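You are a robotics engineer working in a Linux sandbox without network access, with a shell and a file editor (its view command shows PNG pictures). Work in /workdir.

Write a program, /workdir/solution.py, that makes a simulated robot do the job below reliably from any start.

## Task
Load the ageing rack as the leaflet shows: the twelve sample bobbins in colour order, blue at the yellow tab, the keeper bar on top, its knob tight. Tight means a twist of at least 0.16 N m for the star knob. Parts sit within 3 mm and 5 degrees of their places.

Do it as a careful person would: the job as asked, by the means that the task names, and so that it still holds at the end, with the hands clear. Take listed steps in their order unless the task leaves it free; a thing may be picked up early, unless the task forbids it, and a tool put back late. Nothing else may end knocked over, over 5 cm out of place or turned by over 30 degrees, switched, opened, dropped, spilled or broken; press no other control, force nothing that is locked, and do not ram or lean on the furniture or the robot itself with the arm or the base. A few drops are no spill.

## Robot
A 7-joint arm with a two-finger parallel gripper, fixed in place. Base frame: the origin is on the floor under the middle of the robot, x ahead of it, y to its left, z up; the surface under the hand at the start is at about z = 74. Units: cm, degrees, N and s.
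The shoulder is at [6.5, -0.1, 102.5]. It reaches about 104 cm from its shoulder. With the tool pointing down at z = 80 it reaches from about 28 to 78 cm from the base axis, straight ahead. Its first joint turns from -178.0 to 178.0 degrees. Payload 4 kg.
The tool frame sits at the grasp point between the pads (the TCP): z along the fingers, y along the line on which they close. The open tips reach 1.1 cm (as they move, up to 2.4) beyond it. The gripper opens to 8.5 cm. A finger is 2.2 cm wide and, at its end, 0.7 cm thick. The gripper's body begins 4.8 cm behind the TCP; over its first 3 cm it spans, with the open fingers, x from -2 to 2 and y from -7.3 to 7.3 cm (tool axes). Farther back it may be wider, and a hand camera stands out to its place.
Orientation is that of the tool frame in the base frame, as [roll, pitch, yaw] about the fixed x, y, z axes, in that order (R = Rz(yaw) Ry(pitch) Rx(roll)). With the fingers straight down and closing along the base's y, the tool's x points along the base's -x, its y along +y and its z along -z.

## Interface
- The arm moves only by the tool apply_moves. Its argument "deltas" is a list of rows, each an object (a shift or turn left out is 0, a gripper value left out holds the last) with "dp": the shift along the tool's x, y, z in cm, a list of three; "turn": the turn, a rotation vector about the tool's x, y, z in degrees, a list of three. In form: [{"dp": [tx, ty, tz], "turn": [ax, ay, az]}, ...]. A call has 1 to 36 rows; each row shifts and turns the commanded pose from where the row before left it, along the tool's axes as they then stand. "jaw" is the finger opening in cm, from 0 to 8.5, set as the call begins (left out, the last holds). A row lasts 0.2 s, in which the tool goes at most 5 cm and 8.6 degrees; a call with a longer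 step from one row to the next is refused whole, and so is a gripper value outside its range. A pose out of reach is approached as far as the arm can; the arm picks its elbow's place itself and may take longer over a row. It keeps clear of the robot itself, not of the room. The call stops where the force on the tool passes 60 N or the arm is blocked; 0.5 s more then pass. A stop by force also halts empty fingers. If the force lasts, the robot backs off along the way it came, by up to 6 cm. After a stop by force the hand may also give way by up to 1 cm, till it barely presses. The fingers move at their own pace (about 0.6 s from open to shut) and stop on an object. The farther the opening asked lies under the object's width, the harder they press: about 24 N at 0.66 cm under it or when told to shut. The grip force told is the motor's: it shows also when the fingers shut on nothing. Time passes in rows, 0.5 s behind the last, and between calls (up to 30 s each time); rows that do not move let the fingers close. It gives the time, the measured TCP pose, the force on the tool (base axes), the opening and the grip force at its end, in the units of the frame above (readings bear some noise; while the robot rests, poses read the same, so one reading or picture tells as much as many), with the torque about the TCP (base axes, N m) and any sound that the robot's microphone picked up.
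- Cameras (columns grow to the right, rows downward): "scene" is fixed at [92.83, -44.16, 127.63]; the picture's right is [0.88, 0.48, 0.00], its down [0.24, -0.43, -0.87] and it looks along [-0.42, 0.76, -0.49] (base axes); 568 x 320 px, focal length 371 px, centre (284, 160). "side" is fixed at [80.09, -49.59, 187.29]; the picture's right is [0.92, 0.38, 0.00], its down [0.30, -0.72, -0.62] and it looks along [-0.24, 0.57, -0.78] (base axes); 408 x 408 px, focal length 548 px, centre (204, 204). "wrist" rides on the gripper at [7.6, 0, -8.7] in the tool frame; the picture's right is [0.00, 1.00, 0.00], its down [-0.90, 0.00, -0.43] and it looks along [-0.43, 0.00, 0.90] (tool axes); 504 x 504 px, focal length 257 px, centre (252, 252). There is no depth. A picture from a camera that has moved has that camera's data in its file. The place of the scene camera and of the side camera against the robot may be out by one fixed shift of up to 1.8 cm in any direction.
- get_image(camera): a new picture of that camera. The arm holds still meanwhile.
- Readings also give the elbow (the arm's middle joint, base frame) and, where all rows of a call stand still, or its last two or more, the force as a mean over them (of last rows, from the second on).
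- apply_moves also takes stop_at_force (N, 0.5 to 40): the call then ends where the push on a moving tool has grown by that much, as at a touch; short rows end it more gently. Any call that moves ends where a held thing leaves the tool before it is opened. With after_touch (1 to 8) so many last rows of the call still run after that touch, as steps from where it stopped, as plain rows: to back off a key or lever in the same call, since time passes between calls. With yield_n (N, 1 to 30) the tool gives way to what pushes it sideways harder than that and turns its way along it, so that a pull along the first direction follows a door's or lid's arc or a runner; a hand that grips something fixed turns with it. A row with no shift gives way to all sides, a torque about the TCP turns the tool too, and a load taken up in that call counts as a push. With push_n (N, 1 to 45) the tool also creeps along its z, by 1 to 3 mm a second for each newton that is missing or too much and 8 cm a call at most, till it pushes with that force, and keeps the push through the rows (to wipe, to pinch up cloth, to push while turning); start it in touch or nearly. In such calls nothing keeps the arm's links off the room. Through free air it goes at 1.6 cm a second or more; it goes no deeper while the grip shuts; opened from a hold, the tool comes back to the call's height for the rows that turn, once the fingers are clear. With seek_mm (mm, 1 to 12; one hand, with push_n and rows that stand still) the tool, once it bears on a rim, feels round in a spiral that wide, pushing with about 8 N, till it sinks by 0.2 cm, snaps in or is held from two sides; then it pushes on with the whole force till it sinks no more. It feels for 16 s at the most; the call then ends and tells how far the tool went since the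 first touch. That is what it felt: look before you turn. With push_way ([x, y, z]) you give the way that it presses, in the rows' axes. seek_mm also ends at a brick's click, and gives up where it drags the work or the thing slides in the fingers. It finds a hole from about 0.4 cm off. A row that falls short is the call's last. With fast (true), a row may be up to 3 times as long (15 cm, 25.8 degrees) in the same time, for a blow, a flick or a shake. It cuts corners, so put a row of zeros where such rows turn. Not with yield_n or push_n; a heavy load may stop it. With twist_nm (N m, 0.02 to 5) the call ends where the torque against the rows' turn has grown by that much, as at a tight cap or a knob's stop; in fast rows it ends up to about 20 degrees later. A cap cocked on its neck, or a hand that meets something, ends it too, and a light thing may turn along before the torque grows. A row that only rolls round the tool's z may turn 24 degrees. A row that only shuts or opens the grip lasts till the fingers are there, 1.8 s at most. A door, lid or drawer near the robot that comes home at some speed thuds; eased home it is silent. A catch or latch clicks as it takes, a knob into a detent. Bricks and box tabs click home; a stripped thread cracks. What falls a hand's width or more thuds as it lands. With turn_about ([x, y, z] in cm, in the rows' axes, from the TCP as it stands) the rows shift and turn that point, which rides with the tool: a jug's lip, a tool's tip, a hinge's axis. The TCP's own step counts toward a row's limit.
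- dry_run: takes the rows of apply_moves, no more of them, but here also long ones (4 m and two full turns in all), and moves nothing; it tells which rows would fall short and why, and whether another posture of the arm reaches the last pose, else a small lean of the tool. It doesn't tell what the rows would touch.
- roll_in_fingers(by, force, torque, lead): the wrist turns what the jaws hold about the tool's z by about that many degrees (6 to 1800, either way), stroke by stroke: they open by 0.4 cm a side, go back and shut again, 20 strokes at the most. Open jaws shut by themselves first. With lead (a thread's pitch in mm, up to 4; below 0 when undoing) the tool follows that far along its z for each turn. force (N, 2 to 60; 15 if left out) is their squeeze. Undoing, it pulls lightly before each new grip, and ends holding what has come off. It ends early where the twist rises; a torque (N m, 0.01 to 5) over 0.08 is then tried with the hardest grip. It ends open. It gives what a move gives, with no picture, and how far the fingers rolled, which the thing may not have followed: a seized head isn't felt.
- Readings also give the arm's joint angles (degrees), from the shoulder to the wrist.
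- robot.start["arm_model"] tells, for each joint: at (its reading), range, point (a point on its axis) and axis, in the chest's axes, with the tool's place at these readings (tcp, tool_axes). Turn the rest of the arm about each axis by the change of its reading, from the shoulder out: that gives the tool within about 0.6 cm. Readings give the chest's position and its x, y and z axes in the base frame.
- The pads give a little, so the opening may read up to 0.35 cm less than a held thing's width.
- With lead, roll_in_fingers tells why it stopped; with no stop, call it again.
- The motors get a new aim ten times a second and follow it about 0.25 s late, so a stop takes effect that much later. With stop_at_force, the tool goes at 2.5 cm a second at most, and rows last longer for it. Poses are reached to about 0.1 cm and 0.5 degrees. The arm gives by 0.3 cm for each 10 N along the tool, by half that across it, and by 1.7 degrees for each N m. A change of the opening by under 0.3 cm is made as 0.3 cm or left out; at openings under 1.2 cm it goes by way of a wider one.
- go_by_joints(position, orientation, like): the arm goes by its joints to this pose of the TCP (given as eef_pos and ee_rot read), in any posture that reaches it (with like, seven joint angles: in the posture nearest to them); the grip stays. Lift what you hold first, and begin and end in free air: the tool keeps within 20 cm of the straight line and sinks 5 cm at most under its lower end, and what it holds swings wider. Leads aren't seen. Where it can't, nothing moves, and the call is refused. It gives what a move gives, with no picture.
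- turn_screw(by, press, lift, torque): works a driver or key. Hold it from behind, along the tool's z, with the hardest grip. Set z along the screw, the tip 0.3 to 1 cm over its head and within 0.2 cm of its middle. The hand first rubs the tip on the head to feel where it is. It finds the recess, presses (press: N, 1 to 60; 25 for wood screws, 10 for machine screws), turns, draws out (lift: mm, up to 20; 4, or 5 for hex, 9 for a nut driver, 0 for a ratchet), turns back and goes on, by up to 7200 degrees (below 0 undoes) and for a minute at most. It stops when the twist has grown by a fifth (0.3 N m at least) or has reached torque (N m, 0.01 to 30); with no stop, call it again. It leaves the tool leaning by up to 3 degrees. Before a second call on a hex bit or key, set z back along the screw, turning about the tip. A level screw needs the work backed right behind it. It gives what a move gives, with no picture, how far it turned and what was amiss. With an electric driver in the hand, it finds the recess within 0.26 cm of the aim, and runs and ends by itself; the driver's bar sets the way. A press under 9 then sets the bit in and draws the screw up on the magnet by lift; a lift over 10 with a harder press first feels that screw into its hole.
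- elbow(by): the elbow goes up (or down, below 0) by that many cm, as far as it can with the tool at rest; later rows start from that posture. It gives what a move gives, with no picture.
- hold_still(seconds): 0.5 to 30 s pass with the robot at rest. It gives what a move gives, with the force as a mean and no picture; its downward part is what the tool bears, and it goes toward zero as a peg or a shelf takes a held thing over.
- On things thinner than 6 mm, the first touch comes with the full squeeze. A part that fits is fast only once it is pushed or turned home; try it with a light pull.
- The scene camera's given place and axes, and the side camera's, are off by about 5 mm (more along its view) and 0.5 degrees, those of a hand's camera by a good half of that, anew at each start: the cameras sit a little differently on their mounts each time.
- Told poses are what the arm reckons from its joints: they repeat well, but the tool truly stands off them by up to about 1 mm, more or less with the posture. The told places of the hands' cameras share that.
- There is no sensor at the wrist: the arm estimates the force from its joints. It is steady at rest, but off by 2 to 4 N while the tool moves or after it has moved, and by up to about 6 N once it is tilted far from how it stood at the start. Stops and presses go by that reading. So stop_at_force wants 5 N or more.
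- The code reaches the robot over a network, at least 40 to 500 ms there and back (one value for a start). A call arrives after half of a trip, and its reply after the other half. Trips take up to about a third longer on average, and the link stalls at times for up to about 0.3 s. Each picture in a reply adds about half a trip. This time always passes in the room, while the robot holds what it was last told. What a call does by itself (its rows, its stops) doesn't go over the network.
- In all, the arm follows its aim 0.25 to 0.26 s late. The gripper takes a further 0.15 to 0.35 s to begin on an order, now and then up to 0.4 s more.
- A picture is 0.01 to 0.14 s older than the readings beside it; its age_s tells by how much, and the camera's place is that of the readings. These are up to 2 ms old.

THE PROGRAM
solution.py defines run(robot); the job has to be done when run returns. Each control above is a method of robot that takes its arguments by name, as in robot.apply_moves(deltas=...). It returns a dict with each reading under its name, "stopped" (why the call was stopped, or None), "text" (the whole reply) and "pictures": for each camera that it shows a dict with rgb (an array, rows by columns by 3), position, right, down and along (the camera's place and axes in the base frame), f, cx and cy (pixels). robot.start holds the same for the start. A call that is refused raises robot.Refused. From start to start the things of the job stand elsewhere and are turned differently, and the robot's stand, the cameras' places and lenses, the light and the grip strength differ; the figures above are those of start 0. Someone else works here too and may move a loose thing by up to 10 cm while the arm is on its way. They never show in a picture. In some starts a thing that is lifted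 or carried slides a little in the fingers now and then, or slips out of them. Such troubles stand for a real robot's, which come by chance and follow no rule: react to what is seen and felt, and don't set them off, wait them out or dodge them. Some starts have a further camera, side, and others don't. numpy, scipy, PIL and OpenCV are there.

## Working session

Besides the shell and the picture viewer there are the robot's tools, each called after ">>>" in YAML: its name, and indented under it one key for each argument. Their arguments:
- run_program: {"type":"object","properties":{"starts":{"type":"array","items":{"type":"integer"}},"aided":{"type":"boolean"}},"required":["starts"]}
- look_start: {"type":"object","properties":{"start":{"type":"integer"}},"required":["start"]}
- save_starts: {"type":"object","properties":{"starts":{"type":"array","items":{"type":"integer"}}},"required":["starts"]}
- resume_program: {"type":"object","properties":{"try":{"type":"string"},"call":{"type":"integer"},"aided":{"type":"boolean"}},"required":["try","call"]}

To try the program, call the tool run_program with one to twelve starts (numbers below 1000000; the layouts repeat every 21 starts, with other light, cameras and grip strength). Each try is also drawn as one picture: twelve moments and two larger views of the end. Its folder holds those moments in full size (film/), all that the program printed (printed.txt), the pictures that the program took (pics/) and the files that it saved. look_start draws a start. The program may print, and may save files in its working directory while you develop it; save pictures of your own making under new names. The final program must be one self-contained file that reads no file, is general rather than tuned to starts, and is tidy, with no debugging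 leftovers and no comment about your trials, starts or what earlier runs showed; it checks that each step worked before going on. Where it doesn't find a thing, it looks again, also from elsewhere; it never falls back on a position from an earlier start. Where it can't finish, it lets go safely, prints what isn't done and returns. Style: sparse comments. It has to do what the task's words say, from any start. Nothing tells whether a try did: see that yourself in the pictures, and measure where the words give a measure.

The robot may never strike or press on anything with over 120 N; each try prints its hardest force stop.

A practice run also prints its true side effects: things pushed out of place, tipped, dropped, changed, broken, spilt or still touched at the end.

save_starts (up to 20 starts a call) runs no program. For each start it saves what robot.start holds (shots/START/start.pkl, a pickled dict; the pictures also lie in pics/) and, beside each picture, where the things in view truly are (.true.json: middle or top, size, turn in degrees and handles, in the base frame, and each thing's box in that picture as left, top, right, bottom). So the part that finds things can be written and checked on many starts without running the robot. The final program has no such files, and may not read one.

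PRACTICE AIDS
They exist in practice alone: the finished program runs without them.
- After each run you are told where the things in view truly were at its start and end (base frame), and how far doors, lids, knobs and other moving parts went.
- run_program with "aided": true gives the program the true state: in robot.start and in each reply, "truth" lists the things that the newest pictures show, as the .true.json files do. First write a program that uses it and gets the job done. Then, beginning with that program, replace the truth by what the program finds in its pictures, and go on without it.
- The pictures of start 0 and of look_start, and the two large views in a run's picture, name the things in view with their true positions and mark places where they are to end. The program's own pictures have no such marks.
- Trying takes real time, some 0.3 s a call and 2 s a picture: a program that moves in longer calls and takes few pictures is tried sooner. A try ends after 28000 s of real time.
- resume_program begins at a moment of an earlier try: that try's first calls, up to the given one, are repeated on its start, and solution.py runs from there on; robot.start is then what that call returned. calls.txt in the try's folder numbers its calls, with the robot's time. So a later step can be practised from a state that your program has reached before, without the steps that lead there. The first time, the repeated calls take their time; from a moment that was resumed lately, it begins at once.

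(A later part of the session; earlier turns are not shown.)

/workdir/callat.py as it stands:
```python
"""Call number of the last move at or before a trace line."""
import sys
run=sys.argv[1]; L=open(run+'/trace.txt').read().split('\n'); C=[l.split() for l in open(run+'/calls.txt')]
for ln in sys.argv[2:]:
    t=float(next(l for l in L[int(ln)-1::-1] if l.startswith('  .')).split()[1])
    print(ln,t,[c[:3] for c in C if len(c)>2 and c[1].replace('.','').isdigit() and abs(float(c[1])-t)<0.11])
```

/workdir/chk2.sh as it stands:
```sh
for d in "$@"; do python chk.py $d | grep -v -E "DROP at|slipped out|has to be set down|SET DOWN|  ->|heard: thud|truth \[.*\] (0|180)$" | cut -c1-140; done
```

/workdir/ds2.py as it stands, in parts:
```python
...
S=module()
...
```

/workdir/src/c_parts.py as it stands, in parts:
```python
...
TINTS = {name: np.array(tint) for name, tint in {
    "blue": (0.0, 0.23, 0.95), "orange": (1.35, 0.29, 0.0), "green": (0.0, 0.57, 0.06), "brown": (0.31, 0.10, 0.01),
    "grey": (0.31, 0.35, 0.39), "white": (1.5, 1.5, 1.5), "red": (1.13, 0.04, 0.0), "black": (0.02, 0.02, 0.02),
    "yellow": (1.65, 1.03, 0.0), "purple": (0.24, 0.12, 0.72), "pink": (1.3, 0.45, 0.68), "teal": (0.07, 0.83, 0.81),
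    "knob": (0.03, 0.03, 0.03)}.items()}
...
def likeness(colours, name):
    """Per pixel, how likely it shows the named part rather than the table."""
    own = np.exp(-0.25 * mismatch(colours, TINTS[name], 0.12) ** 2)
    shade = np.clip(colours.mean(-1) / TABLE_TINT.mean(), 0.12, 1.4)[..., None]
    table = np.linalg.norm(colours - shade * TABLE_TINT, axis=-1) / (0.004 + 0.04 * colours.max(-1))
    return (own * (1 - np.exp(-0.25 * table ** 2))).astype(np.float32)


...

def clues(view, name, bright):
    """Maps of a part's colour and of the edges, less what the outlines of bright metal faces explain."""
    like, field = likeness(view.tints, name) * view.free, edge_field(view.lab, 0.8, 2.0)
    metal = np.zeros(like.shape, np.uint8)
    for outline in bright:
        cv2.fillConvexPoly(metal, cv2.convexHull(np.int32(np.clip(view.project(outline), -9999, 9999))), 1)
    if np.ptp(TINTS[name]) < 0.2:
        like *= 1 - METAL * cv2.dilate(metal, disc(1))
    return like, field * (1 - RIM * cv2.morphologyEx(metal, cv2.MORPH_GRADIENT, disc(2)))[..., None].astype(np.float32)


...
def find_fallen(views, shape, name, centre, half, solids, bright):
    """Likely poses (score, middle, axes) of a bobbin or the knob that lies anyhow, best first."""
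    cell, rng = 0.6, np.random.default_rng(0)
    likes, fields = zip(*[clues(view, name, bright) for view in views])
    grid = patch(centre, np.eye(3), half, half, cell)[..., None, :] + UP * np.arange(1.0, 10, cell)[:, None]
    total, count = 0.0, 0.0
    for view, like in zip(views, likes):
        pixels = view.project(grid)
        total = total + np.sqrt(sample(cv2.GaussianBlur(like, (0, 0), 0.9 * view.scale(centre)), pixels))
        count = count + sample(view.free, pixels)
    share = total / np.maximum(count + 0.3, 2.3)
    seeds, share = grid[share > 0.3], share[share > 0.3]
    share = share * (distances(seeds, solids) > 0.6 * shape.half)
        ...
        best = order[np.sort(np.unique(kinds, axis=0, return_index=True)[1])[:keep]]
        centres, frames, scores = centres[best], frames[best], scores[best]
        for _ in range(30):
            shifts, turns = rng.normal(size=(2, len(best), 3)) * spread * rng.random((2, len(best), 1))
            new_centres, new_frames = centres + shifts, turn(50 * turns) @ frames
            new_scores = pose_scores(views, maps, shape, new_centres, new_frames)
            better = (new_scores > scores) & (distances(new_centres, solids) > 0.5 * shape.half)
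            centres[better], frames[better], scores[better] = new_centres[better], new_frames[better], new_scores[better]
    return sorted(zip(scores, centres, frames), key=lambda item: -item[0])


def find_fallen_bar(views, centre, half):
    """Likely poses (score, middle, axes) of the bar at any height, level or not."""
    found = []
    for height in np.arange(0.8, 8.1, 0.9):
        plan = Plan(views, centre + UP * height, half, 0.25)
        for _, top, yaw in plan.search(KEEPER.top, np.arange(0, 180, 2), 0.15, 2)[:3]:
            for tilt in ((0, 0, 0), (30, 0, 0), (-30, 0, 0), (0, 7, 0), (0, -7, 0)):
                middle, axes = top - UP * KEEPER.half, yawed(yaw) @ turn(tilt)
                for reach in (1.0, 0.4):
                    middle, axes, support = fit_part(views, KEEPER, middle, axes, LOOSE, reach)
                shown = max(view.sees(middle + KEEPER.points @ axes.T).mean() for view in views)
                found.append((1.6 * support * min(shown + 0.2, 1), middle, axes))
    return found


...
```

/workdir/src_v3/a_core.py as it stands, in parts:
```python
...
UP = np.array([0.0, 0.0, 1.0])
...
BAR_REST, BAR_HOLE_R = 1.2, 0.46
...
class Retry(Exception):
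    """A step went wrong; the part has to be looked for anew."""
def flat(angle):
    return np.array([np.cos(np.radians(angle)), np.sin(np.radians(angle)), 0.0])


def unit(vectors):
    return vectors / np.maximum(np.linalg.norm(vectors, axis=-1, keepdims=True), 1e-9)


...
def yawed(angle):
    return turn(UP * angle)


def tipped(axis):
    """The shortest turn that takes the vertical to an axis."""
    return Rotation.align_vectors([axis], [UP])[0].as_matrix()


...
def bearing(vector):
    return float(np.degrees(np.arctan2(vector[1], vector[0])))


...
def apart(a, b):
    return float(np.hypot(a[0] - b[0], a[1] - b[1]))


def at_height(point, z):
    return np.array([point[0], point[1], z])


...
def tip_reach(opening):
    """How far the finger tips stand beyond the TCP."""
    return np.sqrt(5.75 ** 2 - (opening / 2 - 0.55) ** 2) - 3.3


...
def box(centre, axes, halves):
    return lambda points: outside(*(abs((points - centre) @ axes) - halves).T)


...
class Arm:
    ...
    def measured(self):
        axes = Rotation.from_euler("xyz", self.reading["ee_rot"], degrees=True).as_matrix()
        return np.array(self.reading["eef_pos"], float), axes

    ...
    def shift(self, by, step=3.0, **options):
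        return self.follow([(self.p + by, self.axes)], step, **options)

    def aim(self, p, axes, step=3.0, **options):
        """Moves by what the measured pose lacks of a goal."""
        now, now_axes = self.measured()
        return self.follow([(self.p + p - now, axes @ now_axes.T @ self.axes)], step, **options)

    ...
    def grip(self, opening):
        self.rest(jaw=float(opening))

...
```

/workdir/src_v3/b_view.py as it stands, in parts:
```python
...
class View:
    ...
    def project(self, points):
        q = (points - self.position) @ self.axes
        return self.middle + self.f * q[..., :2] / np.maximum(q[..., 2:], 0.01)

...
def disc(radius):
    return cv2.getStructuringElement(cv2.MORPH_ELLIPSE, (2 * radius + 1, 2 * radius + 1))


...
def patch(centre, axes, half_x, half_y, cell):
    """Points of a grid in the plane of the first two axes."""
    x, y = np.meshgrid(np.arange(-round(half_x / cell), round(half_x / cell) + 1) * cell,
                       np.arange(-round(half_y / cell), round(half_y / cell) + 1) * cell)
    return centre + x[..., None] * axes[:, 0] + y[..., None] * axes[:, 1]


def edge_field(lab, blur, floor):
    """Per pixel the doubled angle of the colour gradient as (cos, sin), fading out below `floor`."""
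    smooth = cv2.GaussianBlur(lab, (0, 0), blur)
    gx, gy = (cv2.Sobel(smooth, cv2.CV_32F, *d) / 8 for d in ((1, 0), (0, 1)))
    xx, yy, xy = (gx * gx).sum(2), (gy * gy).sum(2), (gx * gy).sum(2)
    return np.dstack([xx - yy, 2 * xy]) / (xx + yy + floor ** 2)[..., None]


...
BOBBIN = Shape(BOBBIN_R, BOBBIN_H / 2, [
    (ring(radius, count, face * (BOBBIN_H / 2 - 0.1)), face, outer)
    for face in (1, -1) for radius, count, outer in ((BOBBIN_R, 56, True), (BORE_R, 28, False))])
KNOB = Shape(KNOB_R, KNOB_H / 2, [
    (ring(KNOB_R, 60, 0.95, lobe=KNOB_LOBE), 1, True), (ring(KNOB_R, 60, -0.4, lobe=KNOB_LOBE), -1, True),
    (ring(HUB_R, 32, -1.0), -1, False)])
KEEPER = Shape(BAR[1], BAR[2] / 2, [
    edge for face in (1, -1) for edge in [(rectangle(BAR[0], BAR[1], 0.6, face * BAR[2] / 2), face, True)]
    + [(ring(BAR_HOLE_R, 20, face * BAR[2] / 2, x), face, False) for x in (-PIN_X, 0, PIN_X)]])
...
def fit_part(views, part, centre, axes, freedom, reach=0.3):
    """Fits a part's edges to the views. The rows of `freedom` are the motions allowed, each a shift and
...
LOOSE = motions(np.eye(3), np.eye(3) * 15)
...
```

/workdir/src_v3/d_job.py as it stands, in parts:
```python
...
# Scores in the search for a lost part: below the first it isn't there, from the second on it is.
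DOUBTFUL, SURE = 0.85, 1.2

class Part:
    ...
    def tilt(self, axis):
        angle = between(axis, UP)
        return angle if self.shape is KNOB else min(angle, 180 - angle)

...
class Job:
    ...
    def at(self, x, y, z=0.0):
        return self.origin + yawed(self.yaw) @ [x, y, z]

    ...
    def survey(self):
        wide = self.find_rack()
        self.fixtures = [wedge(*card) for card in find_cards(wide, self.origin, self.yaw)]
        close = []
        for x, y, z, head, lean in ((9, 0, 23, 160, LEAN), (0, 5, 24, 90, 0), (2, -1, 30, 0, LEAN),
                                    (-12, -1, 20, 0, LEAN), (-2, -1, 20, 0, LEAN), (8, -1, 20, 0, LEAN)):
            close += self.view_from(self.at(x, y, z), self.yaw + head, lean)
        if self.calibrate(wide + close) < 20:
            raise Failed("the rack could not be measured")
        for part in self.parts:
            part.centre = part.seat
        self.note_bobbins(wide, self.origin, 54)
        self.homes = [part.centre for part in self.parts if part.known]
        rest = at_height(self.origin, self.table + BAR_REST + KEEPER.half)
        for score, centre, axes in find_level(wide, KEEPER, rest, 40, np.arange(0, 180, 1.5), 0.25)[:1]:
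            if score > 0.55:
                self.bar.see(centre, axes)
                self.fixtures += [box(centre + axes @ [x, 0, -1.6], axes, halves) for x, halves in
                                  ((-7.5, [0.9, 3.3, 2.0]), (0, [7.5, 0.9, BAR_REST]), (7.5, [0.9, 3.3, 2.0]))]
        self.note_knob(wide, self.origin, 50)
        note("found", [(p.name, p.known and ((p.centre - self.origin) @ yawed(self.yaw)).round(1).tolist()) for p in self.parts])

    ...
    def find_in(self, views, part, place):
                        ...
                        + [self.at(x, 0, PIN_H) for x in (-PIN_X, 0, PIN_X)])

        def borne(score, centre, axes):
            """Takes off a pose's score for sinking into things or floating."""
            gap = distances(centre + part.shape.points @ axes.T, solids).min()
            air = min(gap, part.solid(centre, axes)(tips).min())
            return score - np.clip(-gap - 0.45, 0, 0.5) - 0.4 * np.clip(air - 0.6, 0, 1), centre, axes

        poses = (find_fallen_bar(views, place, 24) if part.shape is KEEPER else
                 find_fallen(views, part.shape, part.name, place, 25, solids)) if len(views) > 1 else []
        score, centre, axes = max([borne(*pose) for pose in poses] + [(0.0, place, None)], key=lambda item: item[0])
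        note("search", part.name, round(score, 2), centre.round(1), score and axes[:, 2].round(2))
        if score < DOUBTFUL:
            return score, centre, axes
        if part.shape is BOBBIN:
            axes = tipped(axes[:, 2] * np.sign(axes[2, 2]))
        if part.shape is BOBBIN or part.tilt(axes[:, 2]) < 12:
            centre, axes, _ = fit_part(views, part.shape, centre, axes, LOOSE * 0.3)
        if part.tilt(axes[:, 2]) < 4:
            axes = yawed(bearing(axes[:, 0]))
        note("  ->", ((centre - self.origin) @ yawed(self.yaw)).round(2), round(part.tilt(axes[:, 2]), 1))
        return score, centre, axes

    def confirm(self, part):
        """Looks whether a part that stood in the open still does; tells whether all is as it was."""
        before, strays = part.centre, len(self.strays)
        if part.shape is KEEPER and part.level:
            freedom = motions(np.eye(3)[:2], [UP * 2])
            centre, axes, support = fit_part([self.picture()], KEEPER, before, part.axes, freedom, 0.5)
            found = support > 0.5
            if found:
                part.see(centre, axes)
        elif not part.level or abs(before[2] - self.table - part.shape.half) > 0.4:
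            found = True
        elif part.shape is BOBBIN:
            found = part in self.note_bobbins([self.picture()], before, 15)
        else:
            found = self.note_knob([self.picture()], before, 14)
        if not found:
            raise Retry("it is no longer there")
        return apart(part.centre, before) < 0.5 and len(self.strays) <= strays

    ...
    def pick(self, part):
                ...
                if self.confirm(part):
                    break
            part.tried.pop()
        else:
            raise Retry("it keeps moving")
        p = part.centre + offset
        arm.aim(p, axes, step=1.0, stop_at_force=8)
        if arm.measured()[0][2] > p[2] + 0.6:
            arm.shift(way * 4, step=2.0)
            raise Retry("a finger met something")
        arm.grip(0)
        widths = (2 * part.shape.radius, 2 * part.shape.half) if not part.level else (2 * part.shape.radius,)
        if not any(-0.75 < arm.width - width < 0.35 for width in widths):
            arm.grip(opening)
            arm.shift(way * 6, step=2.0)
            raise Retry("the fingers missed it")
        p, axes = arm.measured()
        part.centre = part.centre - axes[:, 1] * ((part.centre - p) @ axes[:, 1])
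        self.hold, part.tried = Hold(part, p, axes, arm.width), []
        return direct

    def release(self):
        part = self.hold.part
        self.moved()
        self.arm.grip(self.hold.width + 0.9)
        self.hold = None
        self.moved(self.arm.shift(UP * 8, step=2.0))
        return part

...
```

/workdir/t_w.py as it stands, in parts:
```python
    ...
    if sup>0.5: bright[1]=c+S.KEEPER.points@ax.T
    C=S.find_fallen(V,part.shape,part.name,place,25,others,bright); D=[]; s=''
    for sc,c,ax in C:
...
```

```bash
cd /workdir && python - <<'E'
s=open('t_w.py').read()
s=s.replace("    C=S.find_fallen(","    if part.name=='white': others.append(S.box(job.at(0,30),S.yawed(job.yaw),[40,15,40]))\n    bright=bright[S.FROM:]\n    C=S.find_fallen(")
open('t_w.py','w').write(s)
E
export OMP_NUM_THREADS=1; (python t_w.py 'METAL,RIM,FROM=0.5,0.7,1' > v/w1.log 2>&1 & python t_w.py 'METAL,RIM,FROM=0.8,0.0,1' > v/w2.log 2>&1; wait); paste <(cut -d' ' -f1-4,8- v/w1.log) <(cut -d' ' -f8- v/w2.log) | expand -t 90
```

```text
3 478 grey 4.2  | T 1.78 1.09 [ 9. 19.  1.] | f 1.55 0.93 [24. 22.  1.]                    | T 1.78 1.09 [ 9. 19.  1.] | f 1.55 0.93 [24. 22.  1.]
3 670 grey 18.4  | f 1.49 0.90 [-34.  14.   0.] | f 1.36 0.90 [-33.  13.   0.]             | f 1.46 0.89 [-34.  14.   0.] | f 1.37 0.90 [-33.  14.   0.]
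3 778 white 3.6  | T 1.78 1.08 [-16. -10.   1.] | f 1.19 0.77 [-10.  -6.   2.]             | T 1.82 1.10 [-16. -10.   1.] | f 1.33 0.81 [-17. -10.   0.]
3 804 white 6.1  | T 1.79 1.05 [-16. -10.   1.] | f 1.37 0.74 [-10.  -7.   5.]             | T 1.85 1.10 [-16. -10.   1.] | f 1.37 0.80 [-10.  -6.   2.]
3 829 white 0.1  | T 1.81 1.08 [-16. -10.   1.] | f 1.23 0.76 [-11.  -6.   2.]             | T 1.85 1.13 [-16. -10.   1.] | f 1.39 0.79 [-16. -10.   0.]
3 842 white 44.5  | f 1.44 1.06 [16. -6.  1.] | f 1.32 0.97 [16. -5.  4.]                  | f 1.50 1.06 [16. -6.  1.] | f 1.38 0.97 [16. -5.  3.]
3 984 white 2.4  | T 1.56 0.86 [12.  3.  5.] | f 1.40 0.92 [ 7. -6.  3.]                   | f 1.39 0.91 [ 7. -6.  3.] | f 1.38 0.92 [ 2. -6.  2.]
3 996 white 13.0  | T 1.56 0.83 [12.  3.  4.] | f 1.45 0.88 [8. 4. 5.]                     | f 1.40 0.96 [-15.  -6.   1.] | f 1.30 0.87 [-11.  -6.   1.]
3 1020 white 12.4  | T 1.75 0.94 [12.  2.  4.] | f 1.28 0.85 [-15.  -1.   1.]              | T 1.72 0.93 [12.  2.  4.] | f 1.26 0.80 [-11.  -6.   1.]
3 1072 white 16.9  | f 1.42 1.03 [16. -6.  1.] | f 1.40 0.97 [16. -5.  3.]                 | f 1.49 1.04 [16. -6.  1.] | f 1.39 0.97 [16. -5.  3.]
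3 1129 white 15.7  | f 1.44 0.95 [12.  2.  3.] | f 1.34 0.82 [12.  2.  2.]                 | f 1.44 0.95 [12.  2.  3.] | f 1.34 0.82 [12.  2.  2.]
3 1141 white 0.4  | T 1.56 0.91 [12.  3.  4.] | f 1.37 0.86 [ 3. -6.  5.]                  | T 1.69 0.94 [12.  2.  4.] | f 1.37 0.87 [ 3. -6.  5.]
5 454 grey 4.7  | T 1.97 1.16 [ 7. -1.  2.] | f 1.31 0.79 [ 6. -1.  3.]                    | T 1.97 1.16 [ 7. -1.  2.] | f 1.31 0.79 [ 6. -1.  3.]
5 637 white 4.8  | T 1.66 0.87 [ 6. -3.  2.] | f 1.30 0.89 [-6. -6.  1.]                   | T 1.66 0.88 [ 6. -3.  2.] | f 1.33 0.84 [ 0. -6.  6.]
5 649 white 6.8  | T 1.70 0.93 [ 6. -3.  2.] | f 1.24 0.85 [-15.  -6.   1.]                | T 1.70 0.93 [ 6. -3.  2.] | f 1.30 0.90 [-14.  -1.   3.]
5 686 white 26.6  | f 1.29 0.83 [-16.  -6.   2.] | f 1.26 0.82 [-16.  -6.   1.]            | f 1.27 0.83 [-16.  -6.   2.] | f 1.24 0.82 [-16.  -6.   1.]
5 700 white 22.0  | f 1.47 1.01 [16. -6.  1.] | f 1.25 0.93 [16. -6.  2.]                  | f 1.45 1.01 [16. -6.  1.] | f 1.25 0.92 [16. -6.  2.]
4 641 white 6.1  | T 2.01 1.26 [ -9. -11.   1.] | T 1.42 0.84 [ -9. -11.   2.]             | T 2.06 1.30 [ -9. -11.   1.] | f 1.40 0.88 [ -9. -11.   2.]
```

```bash
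cd /workdir && python - <<'E'
p='src/c_parts.py'; s=open(p).read()
a=s.index('def clues('); b=s.index('    grid = patch(centre, np.eye(3), half, half, cell)[..., None, :]')
s=s[:a]+'''def clues(view, name, bar):
    """Maps of a part's colour and of the edges, played down where the bar's outline (points) explains them."""
    cover = np.zeros(view.free.shape, np.float32)
    if len(bar):
        cv2.fillConvexPoly(cover, cv2.convexHull(np.int32(np.clip(view.project(bar), -9999, 9999))), 1)
    rim = cv2.morphologyEx(cover, cv2.MORPH_GRADIENT, disc(2))
    pale = np.ptp(TINTS[name]) < 0.2 < TINTS[name].mean()
    return (likeness(view.tints, name) * view.free * (1 - 0.5 * pale * cv2.dilate(cover, disc(1))).astype(np.float32),
            edge_field(view.lab, 0.8, 2.0) * (1 - 0.7 * rim[..., None]))


def find_fallen(views, shape, name, centre, half, solids, bar):
    """Likely poses (score, middle, axes) of a bobbin or the knob that lies anyhow."""
    cell, rng = 0.6, np.random.default_rng(0)
    likes, fields = zip(*[clues(view, name, bar) for view in views])
'''+s[b:]
s=s.replace('''    return sorted(zip(scores, centres, frames), key=lambda item: -item[0])
''','''    if shape is KNOB:
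        return list(zip(scores, centres, frames))
    fits = [fit_part(views, shape, middle, tipped(axes[:, 2] * np.copysign(1, axes[2, 2])), LOOSE * 0.3)
            for middle, axes in zip(centres, frames)]
    return [(score + support - 0.5, middle, axes) for score, (middle, axes, support) in zip(scores, fits)]
''')
s=s.replace("found.append((1.6 * support * min(shown + 0.2, 1), middle, axes))","found.append((1.6 * support ** 2 * min(shown + 0.2, 1), middle, axes))")
open(p,'w').write(s)

p='src/d_job.py'; s=open(p).read()
s=s.replace("DOUBTFUL, SURE = 0.85, 1.2","DOUBTFUL, SURE = 0.9, 1.12")
s=s.replace('''                self.fixtures += [box(centre + axes @ [x, 0, -1.6], axes, halves) for x, halves in
                                  ((-7.5, [0.9, 3.3, 2.0]), (0, [7.5, 0.9, BAR_REST]), (7.5, [0.9, 3.3, 2.0]))]
''','''                self.fixtures += [box(at_height(centre + axes[:, 0] * x, self.table), axes, halves) for x, halves in
                                  ((-7.5, [0.8, 3.3, BAR_REST]), (0, [7.5, 0.9, 0.5]), (7.5, [0.8, 3.3, BAR_REST]))]
''')
s=s.replace('''        poses = (find_fallen_bar(views, place, 24) if part.shape is KEEPER else
                 find_fallen(views, part.shape, part.name, place, 25, solids)) if len(views) > 1 else []
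''','''        bar = self.bar.centre + KEEPER.points @ self.bar.axes.T if self.bar.known else []
        poses = (find_fallen_bar(views, place, 24) if part.shape is KEEPER else
                 find_fallen(views, part.shape, part.name, place, 25, solids, bar)) if len(views) > 1 else []
''')
s=s.replace('''        if part.shape is BOBBIN:
            axes = tipped(axes[:, 2] * np.sign(axes[2, 2]))
        if part.shape is BOBBIN or part.tilt(axes[:, 2]) < 12:
''','''        if part.tilt(axes[:, 2]) < 12:
''')
s=s.replace('''        elif not part.level or abs(before[2] - self.table - part.shape.half) > 0.4:
''','''        elif not part.level or abs(before[2] - self.table - part.shape.half) > 0.4 or part.failures > 3:
''')
s=s.replace('''            arm.shift(way * 4, step=2.0)
            raise Retry("a finger met something")
''','''            arm.shift(way * 4, step=2.0)
            if part is self.bar and part.centre[2] < self.table + 1.4:
                self.drag_bar()
            raise Retry("a finger met something")
''')
s=s.replace('''    def release(self):
''','''    def drag_bar(self):
        """Draws the bar that lies under the hand away from the rack, with the shut fingers on its top."""
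        arm, across = self.arm, unit(np.cross(UP, self.bar.axes[:, 0]))
        arm.grip(0)
        arm.aim(self.bar.centre + UP * 2 - arm.axes[:, 2] * tip_reach(0), arm.axes, step=1.0, stop_at_force=6)
        arm.shift(-UP * 2, step=0.4, stop_at_force=6)
        arm.shift(across * np.copysign(2.5, across @ (self.bar.centre - self.origin)), step=0.25, push_n=10,
                  push_way=(-UP @ arm.axes).tolist())
        arm.shift(UP * 6, step=2.0)

    def release(self):
''')
open(p,'w').write(s)
E
cat mkr.py; python callat.py runs/020_start4 1183; sed -n '1176,1184p' runs/020_start4/trace.txt | cut -c1-100
```

```text
"""python mkr.py RUN N_DONE 'opts': harness that resumes with the first N parts done."""
import sys,re,ast,os
run,n=sys.argv[1],int(sys.argv[2]); opts=sys.argv[3] if len(sys.argv)>3 else 'DROPS = {}'
L=open(run+'/trace.txt').read().split('\n')
l=[l for l in L if l.startswith('rack')][1]; b=[[float(x) for x in t.split()] for t in re.findall(r'\[(.*?)\]',l)]
found=ast.literal_eval(next(l for l in L if l.startswith('found'))[6:])
src=open('src/x_stress.py').read().replace('STRESS_OPTS',opts).replace('StressJob(robot).work()','ResumeJob(robot).work()')
src+=f'''

class ResumeJob(StressJob):
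    def survey(self):
        self.mount = np.array({b[1]})
        self.place_rack(np.array({b[0]}), {float(l.split(']')[1].split()[0])})
        for k, (part, (_, c)) in enumerate(zip(self.parts, {found})):
            part.see(self.at(*c), yawed(self.yaw))
            if k < 12: self.homes.append(part.centre)
            if k == 12:
                self.fixtures += [box(part.centre + part.axes @ [x, 0, -1.6], part.axes, halves) for x, halves in
                                  ((-7.5, [0.9, 3.3, 2.0]), (0, [7.5, 0.9, BAR_REST]), (7.5, [0.9, 3.3, 2.0]))]
            if k < {n}: part.see(part.seat, yawed(self.yaw)); part.done = True
            if k == {n}: part.known, part.failures, part.centre = False, 1, self.arm.p
        self.arm.shift(UP * 12, jaw=8.5)
        wide = [v for x in np.arange(-42, 43, 14) for v in self.view_from(self.at(x, -8, 39), self.yaw + 90, 30)]
        self.fixtures += [wedge(*card) for card in find_cards(wide, self.origin, self.yaw)]
        note("rack", self.origin.round(2), round(self.yaw, 2), self.mount.round(2), 99)
        note("rack", self.origin.round(2), round(self.yaw, 2), self.mount.round(2), 99)
        note("found", {found})
'''
open('v/xs.py','w').write(src); os.system('sh mk.sh v/xs.py && python -m py_compile solution.py')
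1183 1276.5 [['825', '1276.5', 's']]
seat ((2.08, 0.11), array([-47.,  25.,  -0.]))
travel (0.45, 2.61, 9.0, None)
  . 1273.2 [39.23 20.43 87.24] hl [-41.  25.  -0.] err [-0.   -0.02  0.02] [-0.   0.1 -0.2] q [  73 
  . 1274.0 [41.4  22.02 87.24] hl [-42.  25.  -0.] err [ 0.04 -0.08 -0.1 ] [-0.1  0.2 -0.2] q [  70 
DROP at [41.4 22.  87.2] 1 8
  . 1275.1 [47.92 26.79 87.24] hl [-45.  25.  -0.] err [ 0.06  0.02 -0.03] [-0.1  0.1 -0.2] q [ 64  
  . 1276.5 [47.92 26.79 87.24] hl [-45.  25.  -0.] err [ 0.01 -0.08 -0.04] [-0.1  0.1 -0.2] q [ 64  
RETRY keeper bar it slipped out of the fingers
travel (0.64, 5.97, 5.0, None)
```

```bash
cd /workdir && python - <<'E'
s=open('mkr.py').read()
s=s.replace("box(part.centre + part.axes @ [x, 0, -1.6], part.axes, halves)","box(at_height(part.centre + part.axes[:, 0] * x, self.table), part.axes, halves)")
s=s.replace("((-7.5, [0.9, 3.3, 2.0]), (0, [7.5, 0.9, BAR_REST]), (7.5, [0.9, 3.3, 2.0]))","((-7.5, [0.8, 3.3, BAR_REST]), (0, [7.5, 0.9, 0.5]), (7.5, [0.8, 3.3, BAR_REST]))")
open('mkr.py','w').write(s)
E
python mkr.py runs/020_start4 12 'DROPS = {}'
```

```text
1681 solution.py
```

>>> resume_program:
  try: "020_start4"
  call: 825
  aided: true

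```text
start 4: the program ran to its end; ended at 2038 s after 363 calls; force stops 0; side effects: none; picture: runs/021_start4/film.png
truly, at the start (base frame, cm): blue sample bobbin middle [65.5, 8.2, 75.8], turned -61.0 degrees; orange sample bobbin middle [35.0, 57.3, 75.8], turned -69.0 degrees; green sample bobbin middle [85.3, 7.9, 75.8], turned -141.0 degrees; brown sample bobbin middle [21.9, 57.6, 75.8], turned -13.0 degrees; grey sample bobbin middle [67.9, -9.8, 75.8], turned 49.0 degrees; white sample bobbin middle [25.1, 36.9, 75.8], turned -152.0 degrees; red sample bobbin middle [24.3, 69.2, 75.8], turned 79.0 degrees; black sample bobbin middle [75.8, 3.4, 75.8], turned -70.0 degrees; yellow sample bobbin middle [75.7, 21.6, 75.8], turned -3.0 degrees; purple sample bobbin middle [30.6, 42.6, 75.8], turned -139.0 degrees; pink sample bobbin middle [58.2, -3.2, 75.8], turned -137.0 degrees; teal sample bobbin middle [16.1, 45.7, 75.8], turned 154.0 degrees; keeper bar middle [39.6, 20.3, 75.6], turned -42.0 degrees; star knob middle [53.6, 4.0, 75.0], turned -96.0 degrees; ageing rack middle [51.6, 30.4, 77.2], turned -45.0 degrees
truly, at the end (base frame, cm): blue sample bobbin middle [45.5, 42.4, 77.0], turned -98.0 degrees; orange sample bobbin middle [49.3, 38.3, 77.0], turned -126.0 degrees; green sample bobbin middle [53.2, 34.2, 77.0], turned 135.0 degrees; brown sample bobbin middle [57.0, 30.2, 77.0], turned -162.0 degrees; grey sample bobbin middle [60.9, 26.1, 77.0], turned 9.0 degrees; white sample bobbin middle [64.7, 22.0, 77.0], turned -129.0 degrees; red sample bobbin middle [40.3, 37.4, 77.0], turned 12.0 degrees; black sample bobbin middle [44.1, 33.4, 77.0], turned -92.0 degrees; yellow sample bobbin middle [48.0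, 29.3, 77.0], turned -131.0 degrees; purple sample bobbin middle [51.8, 25.3, 77.0], turned -40.0 degrees; pink sample bobbin middle [55.6, 21.1, 77.0], turned -121.0 degrees; teal sample bobbin middle [59.5, 17.1, 77.0], turned -53.0 degrees; keeper bar middle [44.0, 23.5, 74.4], turned -45.0 degrees; star knob middle [53.6, 4.0, 75.0], turned -96.0 degrees; ageing rack middle [51.8, 30.5, 77.2], turned -47.0 degrees; leaflet middle [66.2, 57.6, 87.3], turned -35.0 degrees
Stopped: the keeper bar could not be fitted. Not fitted: keeper bar, knob.
```

```bash
cd /workdir && sh chk2.sh runs/021_start4 | head -30; grep -n -m1 -B8 -A6 push_n runs/021_start4/trace.txt | sed -E 's/q \[[^]]*\]//' | cut -c1-300
```

```text
== runs/021_start4
17 rack [52.35 29.71 75.14] -45.09 [ 0.12 -0.43 -0.45 -0.02  0.15 -0.32] 99
27 INSPECT [0.18 0.03 0.03] -1.67 8
36 search keeper bar 1.55 [43.8 23.4 74.9] [0.2  0.2  0.96]
38   truth [ -1.4 -10.7  -0.1] 17
39 grasp keeper bar ((9.49, -0.54), ([132.,  25.,   9.])) ((1.89), (5.4, np.True_)) 
50 RETRY keeper bar a finger met something
60 UNTANGLE [ 23.  30.  24. 107. -50.  35.  78.]
72 search keeper bar 1.41 [44.2 23.6 74.3] [-0.01 -0.01  1.  ]
75 grasp keeper bar ((11.61, -0.66), ([133.,  25.,  -0.])) ((2.15), (6.6, True)) 
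87 RETRY keeper bar a finger met something
105 search keeper bar 1.48 [44.1 23.6 74.3] [-0. -0.  1.]
108 grasp keeper bar ((12.35, -0.94), ([-46.,  25.,  -0.])) ((2.14), (5.4, True)) 
120 RETRY keeper bar a finger met something
138 search keeper bar 1.46 [44.1 23.6 74.3] [-0.01 -0.01  1.  ]
141 grasp keeper bar ((13.12, -0.66), ([134.,  25.,  -0.])) ((2.15), (6.6, True)) 
153 RETRY keeper bar a finger met something
162 INSPECT [0.   0.01 0.04] 0.06 7
171 search keeper bar 1.49 [44.1 23.6 74.3] [-0.   -0.01  1.  ]
174 grasp keeper bar ((13.44, -0.9), ([-46.,  25.,  -0.])) ((2.16), (5.4, True)) 
186 RETRY keeper bar a finger met something
204 search keeper bar 1.49 [44.1 23.6 74.3] [-0.01 -0.01  1.  ]
207 grasp keeper bar ((14.63, -0.66), ([134.,  25.,  -0.])) ((2.16), (6.6, True)) 
219 RETRY keeper bar a finger met something
237 search keeper bar 1.51 [44.1 23.6 74.3] [-0.   -0.01  1.  ]
240 grasp keeper bar ((14.63, -0.69), ([-46.,  25.,  -0.])) ((2.14), (6.6, True)) 
252 RETRY keeper bar a finger met something
270 search keeper bar 1.43 [44.1 23.5 74.3] [-0.01 -0.01  1.  ]
273 grasp keeper bar ((15.94, -0.67), ([-46.,  25.,  -0.])) ((2.15), (6.6, True)) 
284 RETRY keeper bar a finger met something
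40-travel (0.46, 4.44, 5.0, None)
41-  . 1350.6 [45.02 24.23 85.19] hl [132.  25.   9.] err [-0.01  0.07 -0.  ] [ 0.4 -0.   0.2]  F [-1.3, 1.6, 1.5] w 5.43 0.0 {'jaw': 5.4}
42-  . 1351.5 [44.57 23.71 80.74] hl [131.  24.   9.] err [-0.04  0.1  -0.03] [ 0.2  0.2 -0.1]  F [1.2, 0.7, 2.3] w 5.43 0.0 {}
43-  . 1353.8 [44.21 23.28 76.81] hl [132.  24.   9.] err [0.15 0.2  1.07] [ 0.4 -0.   0.2]  F [-2.0, 0.7, 2.6] w 5.43 0.0 {'stop_at_force': 8} stopped in row 4: the force on the tool changed by as much as was asked; the commanded pose now lies on the row's line, as far along as the tool got
44-  . 1354.8 [44.76 23.88 81.84] hl [132.  25.   9.] err [-0.08 -0.01 -0.05] [-0.2  0.1 -0.1]  F [0.0, 0.6, 0.6] w 5.43 0.0 {}
45-  . 1356.3 [44.76 23.88 81.84] hl [132.  25.   9.] err [-0.05 -0.   -0.07] [-0.3  0.2 -0.1]  F [-0.2, 0.9, 1.6] w 0.0 22.7 {'jaw': 0.0}
46-  . 1358.0 [44.79 22.93 79.13] hl [132.  25.   8.] err [-0.04 -0.01 -0.04] [-0.3  0.1 -0.2]  F [-0.5, 0.7, 1.5] w 0.0 22.6 {'stop_at_force': 6}
47-  . 1359.6 [44.79 22.93 77.13] hl [132.  25.   8.] err [-0.11 -0.01  1.  ] [-0.3  0.1 -0.2]  F [0.5, 0.8, 1.8] w 0.0 22.6 {'stop_at_force': 6} stopped in row 5: the force on the tool changed by as much as was asked; the commanded pose now lies on the row's line, as far along as the tool got
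48:  . 1362.3 [42.92 21.14 78.13] hl [132.  25.   9.] err [0.52 0.37 0.47] [ 0.5 -0.9  0. ]  F [4.4, 6.8, 13.8] w 0.0 18.6 {'push_n': 10, 'push_way': [-0.41628079226040116, 0.1359629338377756, 0.8990130046986402]}
49-  . 1363.5 [43.44 21.51 84.6 ] hl [132.  24.   7.] err [-0.47 -0.36 -0.67] [-0.5  0.7 -0.1]  F [0.3, 1.8, 1.2] w 0.0 22.6 {}
50-RETRY keeper bar a finger met something
51-travel (0.52, 4.9, 5.0, None)
52-  . 1367.2 [32.25 31.27 89.6 ] hl [43. 17. -0.] err [-0.31 -0.31 -0.53] [-0.3  0.7  0. ]  F [1.3, -0.6, 0.5] w 8.52 0.2 {'jaw': 8.5}
53-travel (0.83, 10.17, 5.0, None)
54-  . 1368.9 [42.75 27.41 89.6 ] hl [43. 17. -0.] err [-0.36 -0.31 -0.75] [-0.6  0.9  0.1]  F [0.1, 1.7, 0.4] w 8.52 0.0 {'jaw': 8.5}
```

```bash
cd /workdir && python - <<'E'
p='src/d_job.py'; s=open(p).read()
a=s.index('    def drag_bar(self):'); b=s.index('    def release(self):')
s=s[:a]+'''    def drag_bar(self):
        """Draws the bar under the hand along its length past the plate's end, with the shut fingers on its top."""
        arm, centre, along = self.arm, self.bar.centre, flat(bearing(self.bar.axes[:, 0]))
        way = max((along * (end - along @ (centre - self.origin)) for end in (-22, 22)),
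                  key=lambda way: apart(centre + way, self.knob.centre))
        arm.grip(0)
        arm.aim(centre + UP * 2 - arm.axes[:, 2] * tip_reach(0), arm.axes, step=1.0, stop_at_force=6)
        arm.shift(-UP * 2, step=0.4, stop_at_force=6)
        arm.shift(way, step=0.7, push_n=8, push_way=(-UP @ arm.axes).tolist())
        arm.shift(UP * 6, step=2.0)
        arm.p, arm.axes = arm.measured()

'''+s[b:]
open(p,'w').write(s)
E
python mkr.py runs/020_start4 12 'DROPS = {}'
```

```text
1683 solution.py
```

>>> resume_program:
  try: "020_start4"
  call: 825
  aided: true

```text
start 4: the program ran to its end; ended at 1668 s after 109 calls; force stops 0; side effects: none; picture: runs/022_start4/film.png
truly, at the start (base frame, cm): blue sample bobbin middle [65.5, 8.2, 75.8], turned -61.0 degrees; orange sample bobbin middle [35.0, 57.3, 75.8], turned -69.0 degrees; green sample bobbin middle [85.3, 7.9, 75.8], turned -141.0 degrees; brown sample bobbin middle [21.9, 57.6, 75.8], turned -13.0 degrees; grey sample bobbin middle [67.9, -9.8, 75.8], turned 49.0 degrees; white sample bobbin middle [25.1, 36.9, 75.8], turned -152.0 degrees; red sample bobbin middle [24.3, 69.2, 75.8], turned 79.0 degrees; black sample bobbin middle [75.8, 3.4, 75.8], turned -70.0 degrees; yellow sample bobbin middle [75.7, 21.6, 75.8], turned -3.0 degrees; purple sample bobbin middle [30.6, 42.6, 75.8], turned -139.0 degrees; pink sample bobbin middle [58.2, -3.2, 75.8], turned -137.0 degrees; teal sample bobbin middle [16.1, 45.7, 75.8], turned 154.0 degrees; keeper bar middle [39.6, 20.3, 75.6], turned -42.0 degrees; star knob middle [53.6, 4.0, 75.0], turned -96.0 degrees; ageing rack middle [51.6, 30.4, 77.2], turned -45.0 degrees
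truly, at the end (base frame, cm): blue sample bobbin middle [45.5, 42.3, 77.0], turned -98.0 degrees; orange sample bobbin middle [49.3, 38.2, 77.0], turned -126.0 degrees; green sample bobbin middle [53.2, 34.2, 77.0], turned 135.0 degrees; brown sample bobbin middle [57.0, 30.1, 77.0], turned -162.0 degrees; grey sample bobbin middle [60.9, 26.0, 77.0], turned 9.0 degrees; white sample bobbin middle [64.7, 22.0, 77.0], turned -129.0 degrees; red sample bobbin middle [40.3, 37.4, 77.0], turned 12.0 degrees; black sample bobbin middle [44.1, 33.3, 77.0], turned -92.0 degrees; yellow sample bobbin middle [48.0, 29.2, 77.0], turned -135.0 degrees; purple sample bobbin middle [51.8, 25.2, 77.0], turned -40.0 degrees; pink sample bobbin middle [55.6, 21.0, 77.0], turned -121.0 degrees; teal sample bobbin middle [59.5, 17.0, 77.0], turned -53.0 degrees; keeper bar middle [52.5, 29.7, 79.2], turned -47.0 degrees; star knob middle [52.5, 29.6, 80.6], turned 3.0 degrees; ageing rack middle [51.8, 30.4, 77.2], turned -47.0 degrees; leaflet middle [66.2, 57.6, 87.3], turned -35.0 degrees
The rack is loaded and its knob is tight.
```

```bash
cd /workdir && grep -n -E "DROP at|RETRY white" runs/020_start3/trace.txt | sed -n '1,14p' | tr '\n' ';'; grep -n -E "DROP at|RETRY white" runs/020_start5/trace.txt | sed -n '1,12p' | tr '\n' ';'
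```

```text
61:DROP at [59.8 23.5 86.7] 7 17;119:DROP at [44.  44.9 85.1] 3 8;175:DROP at [76.2 17.2 85. ] 3 15;385:DROP at [50.1 35.9 86.8] 10 15;444:DROP at [65.6 19.3 86.7] 2 7;645:DROP at [36.2 51.9 86.7] 2 16;755:DROP at [27.6 34.  86.7] 2 17;758:RETRY white it slipped out of the fingers;919:RETRY white it has to be set down first;961:DROP at [58.8 28.7 86.7] 13 18;964:RETRY white it slipped out of the fingers;1164:RETRY white the fingers missed it;1339:RETRY white the fingers missed it;1540:RETRY white the fingers missed it;63:DROP at [47.  36.5 86.8] 10 14;186:DROP at [48.9 38.3 85.2] 7 9;225:DROP at [73.3 18.4 85.1] 4 15;335:DROP at [37.3 43.3 86.8] 7 17;395:DROP at [59.4 20.5 86.8] 7 11;431:DROP at [59.6 26.2 85.7] 16 22;577:DROP at [42.1 34.6 86.8] 5 16;580:RETRY white it slipped out of the fingers;614:DROP at [54.5 28.1 86.8] 5 14;617:RETRY white it slipped out of the fingers;768:RETRY white the fingers missed it;934:RETRY white the fingers missed it;
```

```bash
cd /workdir && python callat.py runs/020_start3 964; python callat.py runs/020_start5 617; python mkr.py runs/020_start3 5 'DROPS = {}'
```

```text
964 1397.0 [['658', '1397.0', 's']]
617 681.7 [['409', '681.7', 's']]
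1683 solution.py
```

>>> resume_program:
  try: "020_start3"
  call: 658
  aided: true

```text
start 3: the program ran to its end; ended at 2020 s after 320 calls; force stops 0; side effects: none; picture: runs/023_start3/film.png
truly, at the start (base frame, cm): blue sample bobbin middle [72.6, 7.2, 75.8], turned -127.0 degrees; orange sample bobbin middle [39.0, 51.6, 75.8], turned -113.0 degrees; green sample bobbin middle [83.2, 12.1, 75.8], turned -147.0 degrees; brown sample bobbin middle [27.3, 54.6, 75.8], turned -146.0 degrees; grey sample bobbin middle [68.9, 14.9, 75.8], turned -123.0 degrees; white sample bobbin middle [21.8, 35.7, 75.8], turned 100.0 degrees; red sample bobbin middle [26.3, 64.4, 75.8], turned 163.0 degrees; black sample bobbin middle [76.5, -4.2, 75.8], turned -114.0 degrees; yellow sample bobbin middle [76.1, 19.5, 75.8], turned -55.0 degrees; purple sample bobbin middle [28.5, 43.5, 75.8], turned -8.0 degrees; pink sample bobbin middle [62.2, 7.5, 75.8], turned -107.0 degrees; teal sample bobbin middle [19.4, 48.2, 75.8], turned -48.0 degrees; keeper bar middle [39.1, 21.5, 75.6], turned -49.0 degrees; star knob middle [53.9, 1.7, 75.0], turned -113.0 degrees; ageing rack middle [51.6, 30.4, 77.2], turned -45.0 degrees
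truly, at the end (base frame, cm): blue sample bobbin middle [45.0, 42.2, 77.0], turned 45.0 degrees; orange sample bobbin middle [48.9, 38.2, 77.0], turned -161.0 degrees; green sample bobbin middle [52.9, 34.3, 77.0], turned 165.0 degrees; brown sample bobbin middle [56.9, 30.3, 77.0], turned 170.0 degrees; grey sample bobbin middle [64.8, 22.4, 77.0], turned -123.0 degrees; white sample bobbin middle [21.8, 35.7, 75.8], turned 100.0 degrees; red sample bobbin middle [39.9, 37.1, 77.0], turned 89.0 degrees; black sample bobbin middle [43.9, 33.2, 77.0], turned -169.0 degrees; yellow sample bobbin middle [47.8, 29.2, 77.0], turned -76.0 degrees; purple sample bobbin middle [51.8, 25.2, 77.0], turned -93.0 degrees; pink sample bobbin middle [55.8, 21.3, 77.0], turned -98.0 degrees; teal sample bobbin middle [59.7, 17.3, 77.0], turned -153.0 degrees; keeper bar middle [39.1, 21.5, 75.6], turned -49.0 degrees; star knob middle [53.9, 1.7, 75.0], turned -113.0 degrees; green cord plug middle [4.6, 75.9, 74.4], turned -45.0 degrees
Stopped: the grey bobbin was not found. Not fitted: grey bobbin, keeper bar, knob.
```

```bash
cd /workdir && sh chk2.sh runs/023_start3 | head -40; python mkr.py runs/020_start5 5 'DROPS = {}'
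```

```text
== runs/023_start3
17 rack [52.4  29.75 75.12] -45.02 [-0.01 -0.14  0.33 -0.11 -0.17 -0.22] 99
38 STRAYS [[68.9, 14.7, 75.7]]
39 search white 1.79 [68.9 14.7 75.7] [0.01 0.01 1.  ]
94 in hand black [-0.04 -0.03  0.07] 0.59 free [-0.03 -0.03  0.09] 0.4 0.55 0.8 0.76
133 in hand purple [-0.02 -0.02  0.08] 0.59 free [ 0.05 -0.03  0.18] 1.3 0.61 0.84 0.75
163 STRAYS [[26.3, 52.2, 75.7], [21.8, 35.7, 75.7]]
168 STRAYS [[26.3, 52.2, 75.7], [21.8, 35.7, 75.7]]
171 STRAYS [[26.3, 52.2, 75.7], [21.8, 35.7, 75.7]]
196   seated green [0.06 0.05 0.  ] 0.3
197   seated brown [0.14 0.   0.  ] 0.3
198   seated grey [0.08 0.04 0.  ] 0.27
206 RETRY keeper bar a bobbin is missing
224 search green 1.75 [55.  32.4 77.3] [-0.78  0.62  0.06]
226   truth [-0.1  3.6  2.3] 90
227 grasp green ((7.47, -0.03), ([156., -27.,  26.])) ((1.28), (5.4, False)) 
259 STRAYS [[21.8, 35.7, 75.7], [26.3, 52.2, 75.7]]
261   truth [-66.4  -1.2  -0.7] 90
298 search brown 0.67 [66.6 45.2 80.4] [0.62 0.57 0.54]
307 search brown 0.51 [41.9 26.9 75.8] [0.71 0.7  0.08]
317 STRAYS [[21.8, 35.7, 75.7]]
355 search grey 0.72 [65.  22.3 80.1] [ 0.03 -0.09  1.  ]
364 search grey 0.45 [64.8 22.7 79.6] [-0.38  0.13  0.92]
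373 STRAYS [[21.8, 35.7, 75.7]]
374 search grey 0.53 [30.  32.7 76.3] [0.75 0.66 0.08]
384 search grey 0.47 [64.4 21.1 80.1] [-0.29 -0.59  0.75]
393 search grey 0.01 [47.5 66.5 77.3] [0.67 0.62 0.41]
402 search grey 0.69 [81.9 26.6 81.6] [-0.8   0.6   0.07]
411 search grey 0.61 [79.7 28.2 82.1] [0.66 0.44 0.61]
420 search grey 0.39 [12.5 80.8 76.4] [0.7  0.67 0.25]
1683 solution.py
```

>>> resume_program:
  try: "020_start5"
  call: 409
  aided: true

```text
start 5: the program ran to its end; ended at 1351 s after 298 calls; force stops 0; side effects: none; picture: runs/024_start5/film.png
truly, at the start (base frame, cm): blue sample bobbin middle [57.2, 8.3, 75.8], turned -136.0 degrees; orange sample bobbin middle [38.4, 56.4, 75.8], turned -178.0 degrees; green sample bobbin middle [82.4, 11.4, 75.8], turned 137.0 degrees; brown sample bobbin middle [20.3, 54.7, 75.8], turned 124.0 degrees; grey sample bobbin middle [54.2, -0.1, 75.8], turned 98.0 degrees; white sample bobbin middle [29.5, 41.5, 75.8], turned -152.0 degrees; red sample bobbin middle [32.2, 64.1, 75.8], turned 7.0 degrees; black sample bobbin middle [66.7, -2.2, 75.8], turned -118.0 degrees; yellow sample bobbin middle [75.6, 21.2, 75.8], turned 128.0 degrees; purple sample bobbin middle [28.1, 51.9, 75.8], turned 24.0 degrees; pink sample bobbin middle [67.8, 8.2, 75.8], turned -135.0 degrees; teal sample bobbin middle [13.0, 50.7, 75.8], turned -20.0 degrees; keeper bar middle [39.2, 20.9, 75.6], turned -45.0 degrees; star knob middle [46.4, 3.7, 75.0], turned -43.0 degrees; ageing rack middle [51.6, 30.4, 77.2], turned -45.0 degrees
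truly, at the end (base frame, cm): blue sample bobbin middle [44.9, 42.2, 77.0], turned -121.0 degrees; orange sample bobbin middle [48.9, 38.2, 77.0], turned 139.0 degrees; green sample bobbin middle [52.9, 34.3, 77.0], turned 32.0 degrees; brown sample bobbin middle [56.8, 30.3, 77.0], turned 56.0 degrees; grey sample bobbin middle [60.8, 26.4, 77.0], turned 73.0 degrees; white sample bobbin middle [64.7, 22.4, 77.0], turned 54.0 degrees; red sample bobbin middle [39.9, 37.1, 77.0], turned -74.0 degrees; black sample bobbin middle [43.8, 33.1, 77.0], turned -163.0 degrees; yellow sample bobbin middle [47.8, 29.2, 77.0], turned 108.0 degrees; purple sample bobbin middle [51.8, 25.2, 77.0], turned -75.0 degrees; pink sample bobbin middle [55.7, 21.3, 77.0], turned -136.0 degrees; teal sample bobbin middle [59.7, 17.3, 77.0], turned -177.0 degrees; keeper bar middle [52.4, 29.8, 79.2], turned -45.0 degrees; star knob middle [52.3, 29.7, 80.6], turned 54.0 degrees; ageing rack middle [51.6, 30.4, 77.2], turned -45.0 degrees; leaflet middle [60.7, 60.5, 87.3], turned -44.0 degrees
The rack is loaded and its knob is tight.
```

```bash
cd /workdir && sh chk2.sh runs/024_start5 | head -40
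```

```text
== runs/024_start5
17 rack [52.35 29.76 75.15] -44.97 [ 0.1  -0.09 -0.57  0.2  -0.12 -0.32] 99
38 search white 1.21 [54.7 23.6 77.2] [-0.19  0.98  0.07]
40   truth [ 5.9 -2.6  2.2] 90
41 grasp white ((4.01, 0.23), ([-78., -15.,   6.])) ((1.06), (6.6000000000000005, False)) 
109   . 831.1 [39.88 37.12 84.26] hl [-35.  25.  -0.]  ... } stopped in row 12: the held thing left the tool; the commanded pose is now the 
129 search red 1.9 [31.4 44.5 76.2] [-0.96  0.29  0.01]
141 search red 2.05 [31.4 44.5 76. ] [-0.95  0.29  0.07]
143   truth [-25.2  -4.4   1. ] 90
144 grasp red ((2.78, 2.48), ([-17., -15.,  -2.])) ((1.06), (6.6000000000000005, False)) 
287 RETRY teal the rack seems to have moved
387 knob on stud 0.59
402 knob 2322.0 True [-0.03 -0.05 -0.01] 0.83 3.4
```

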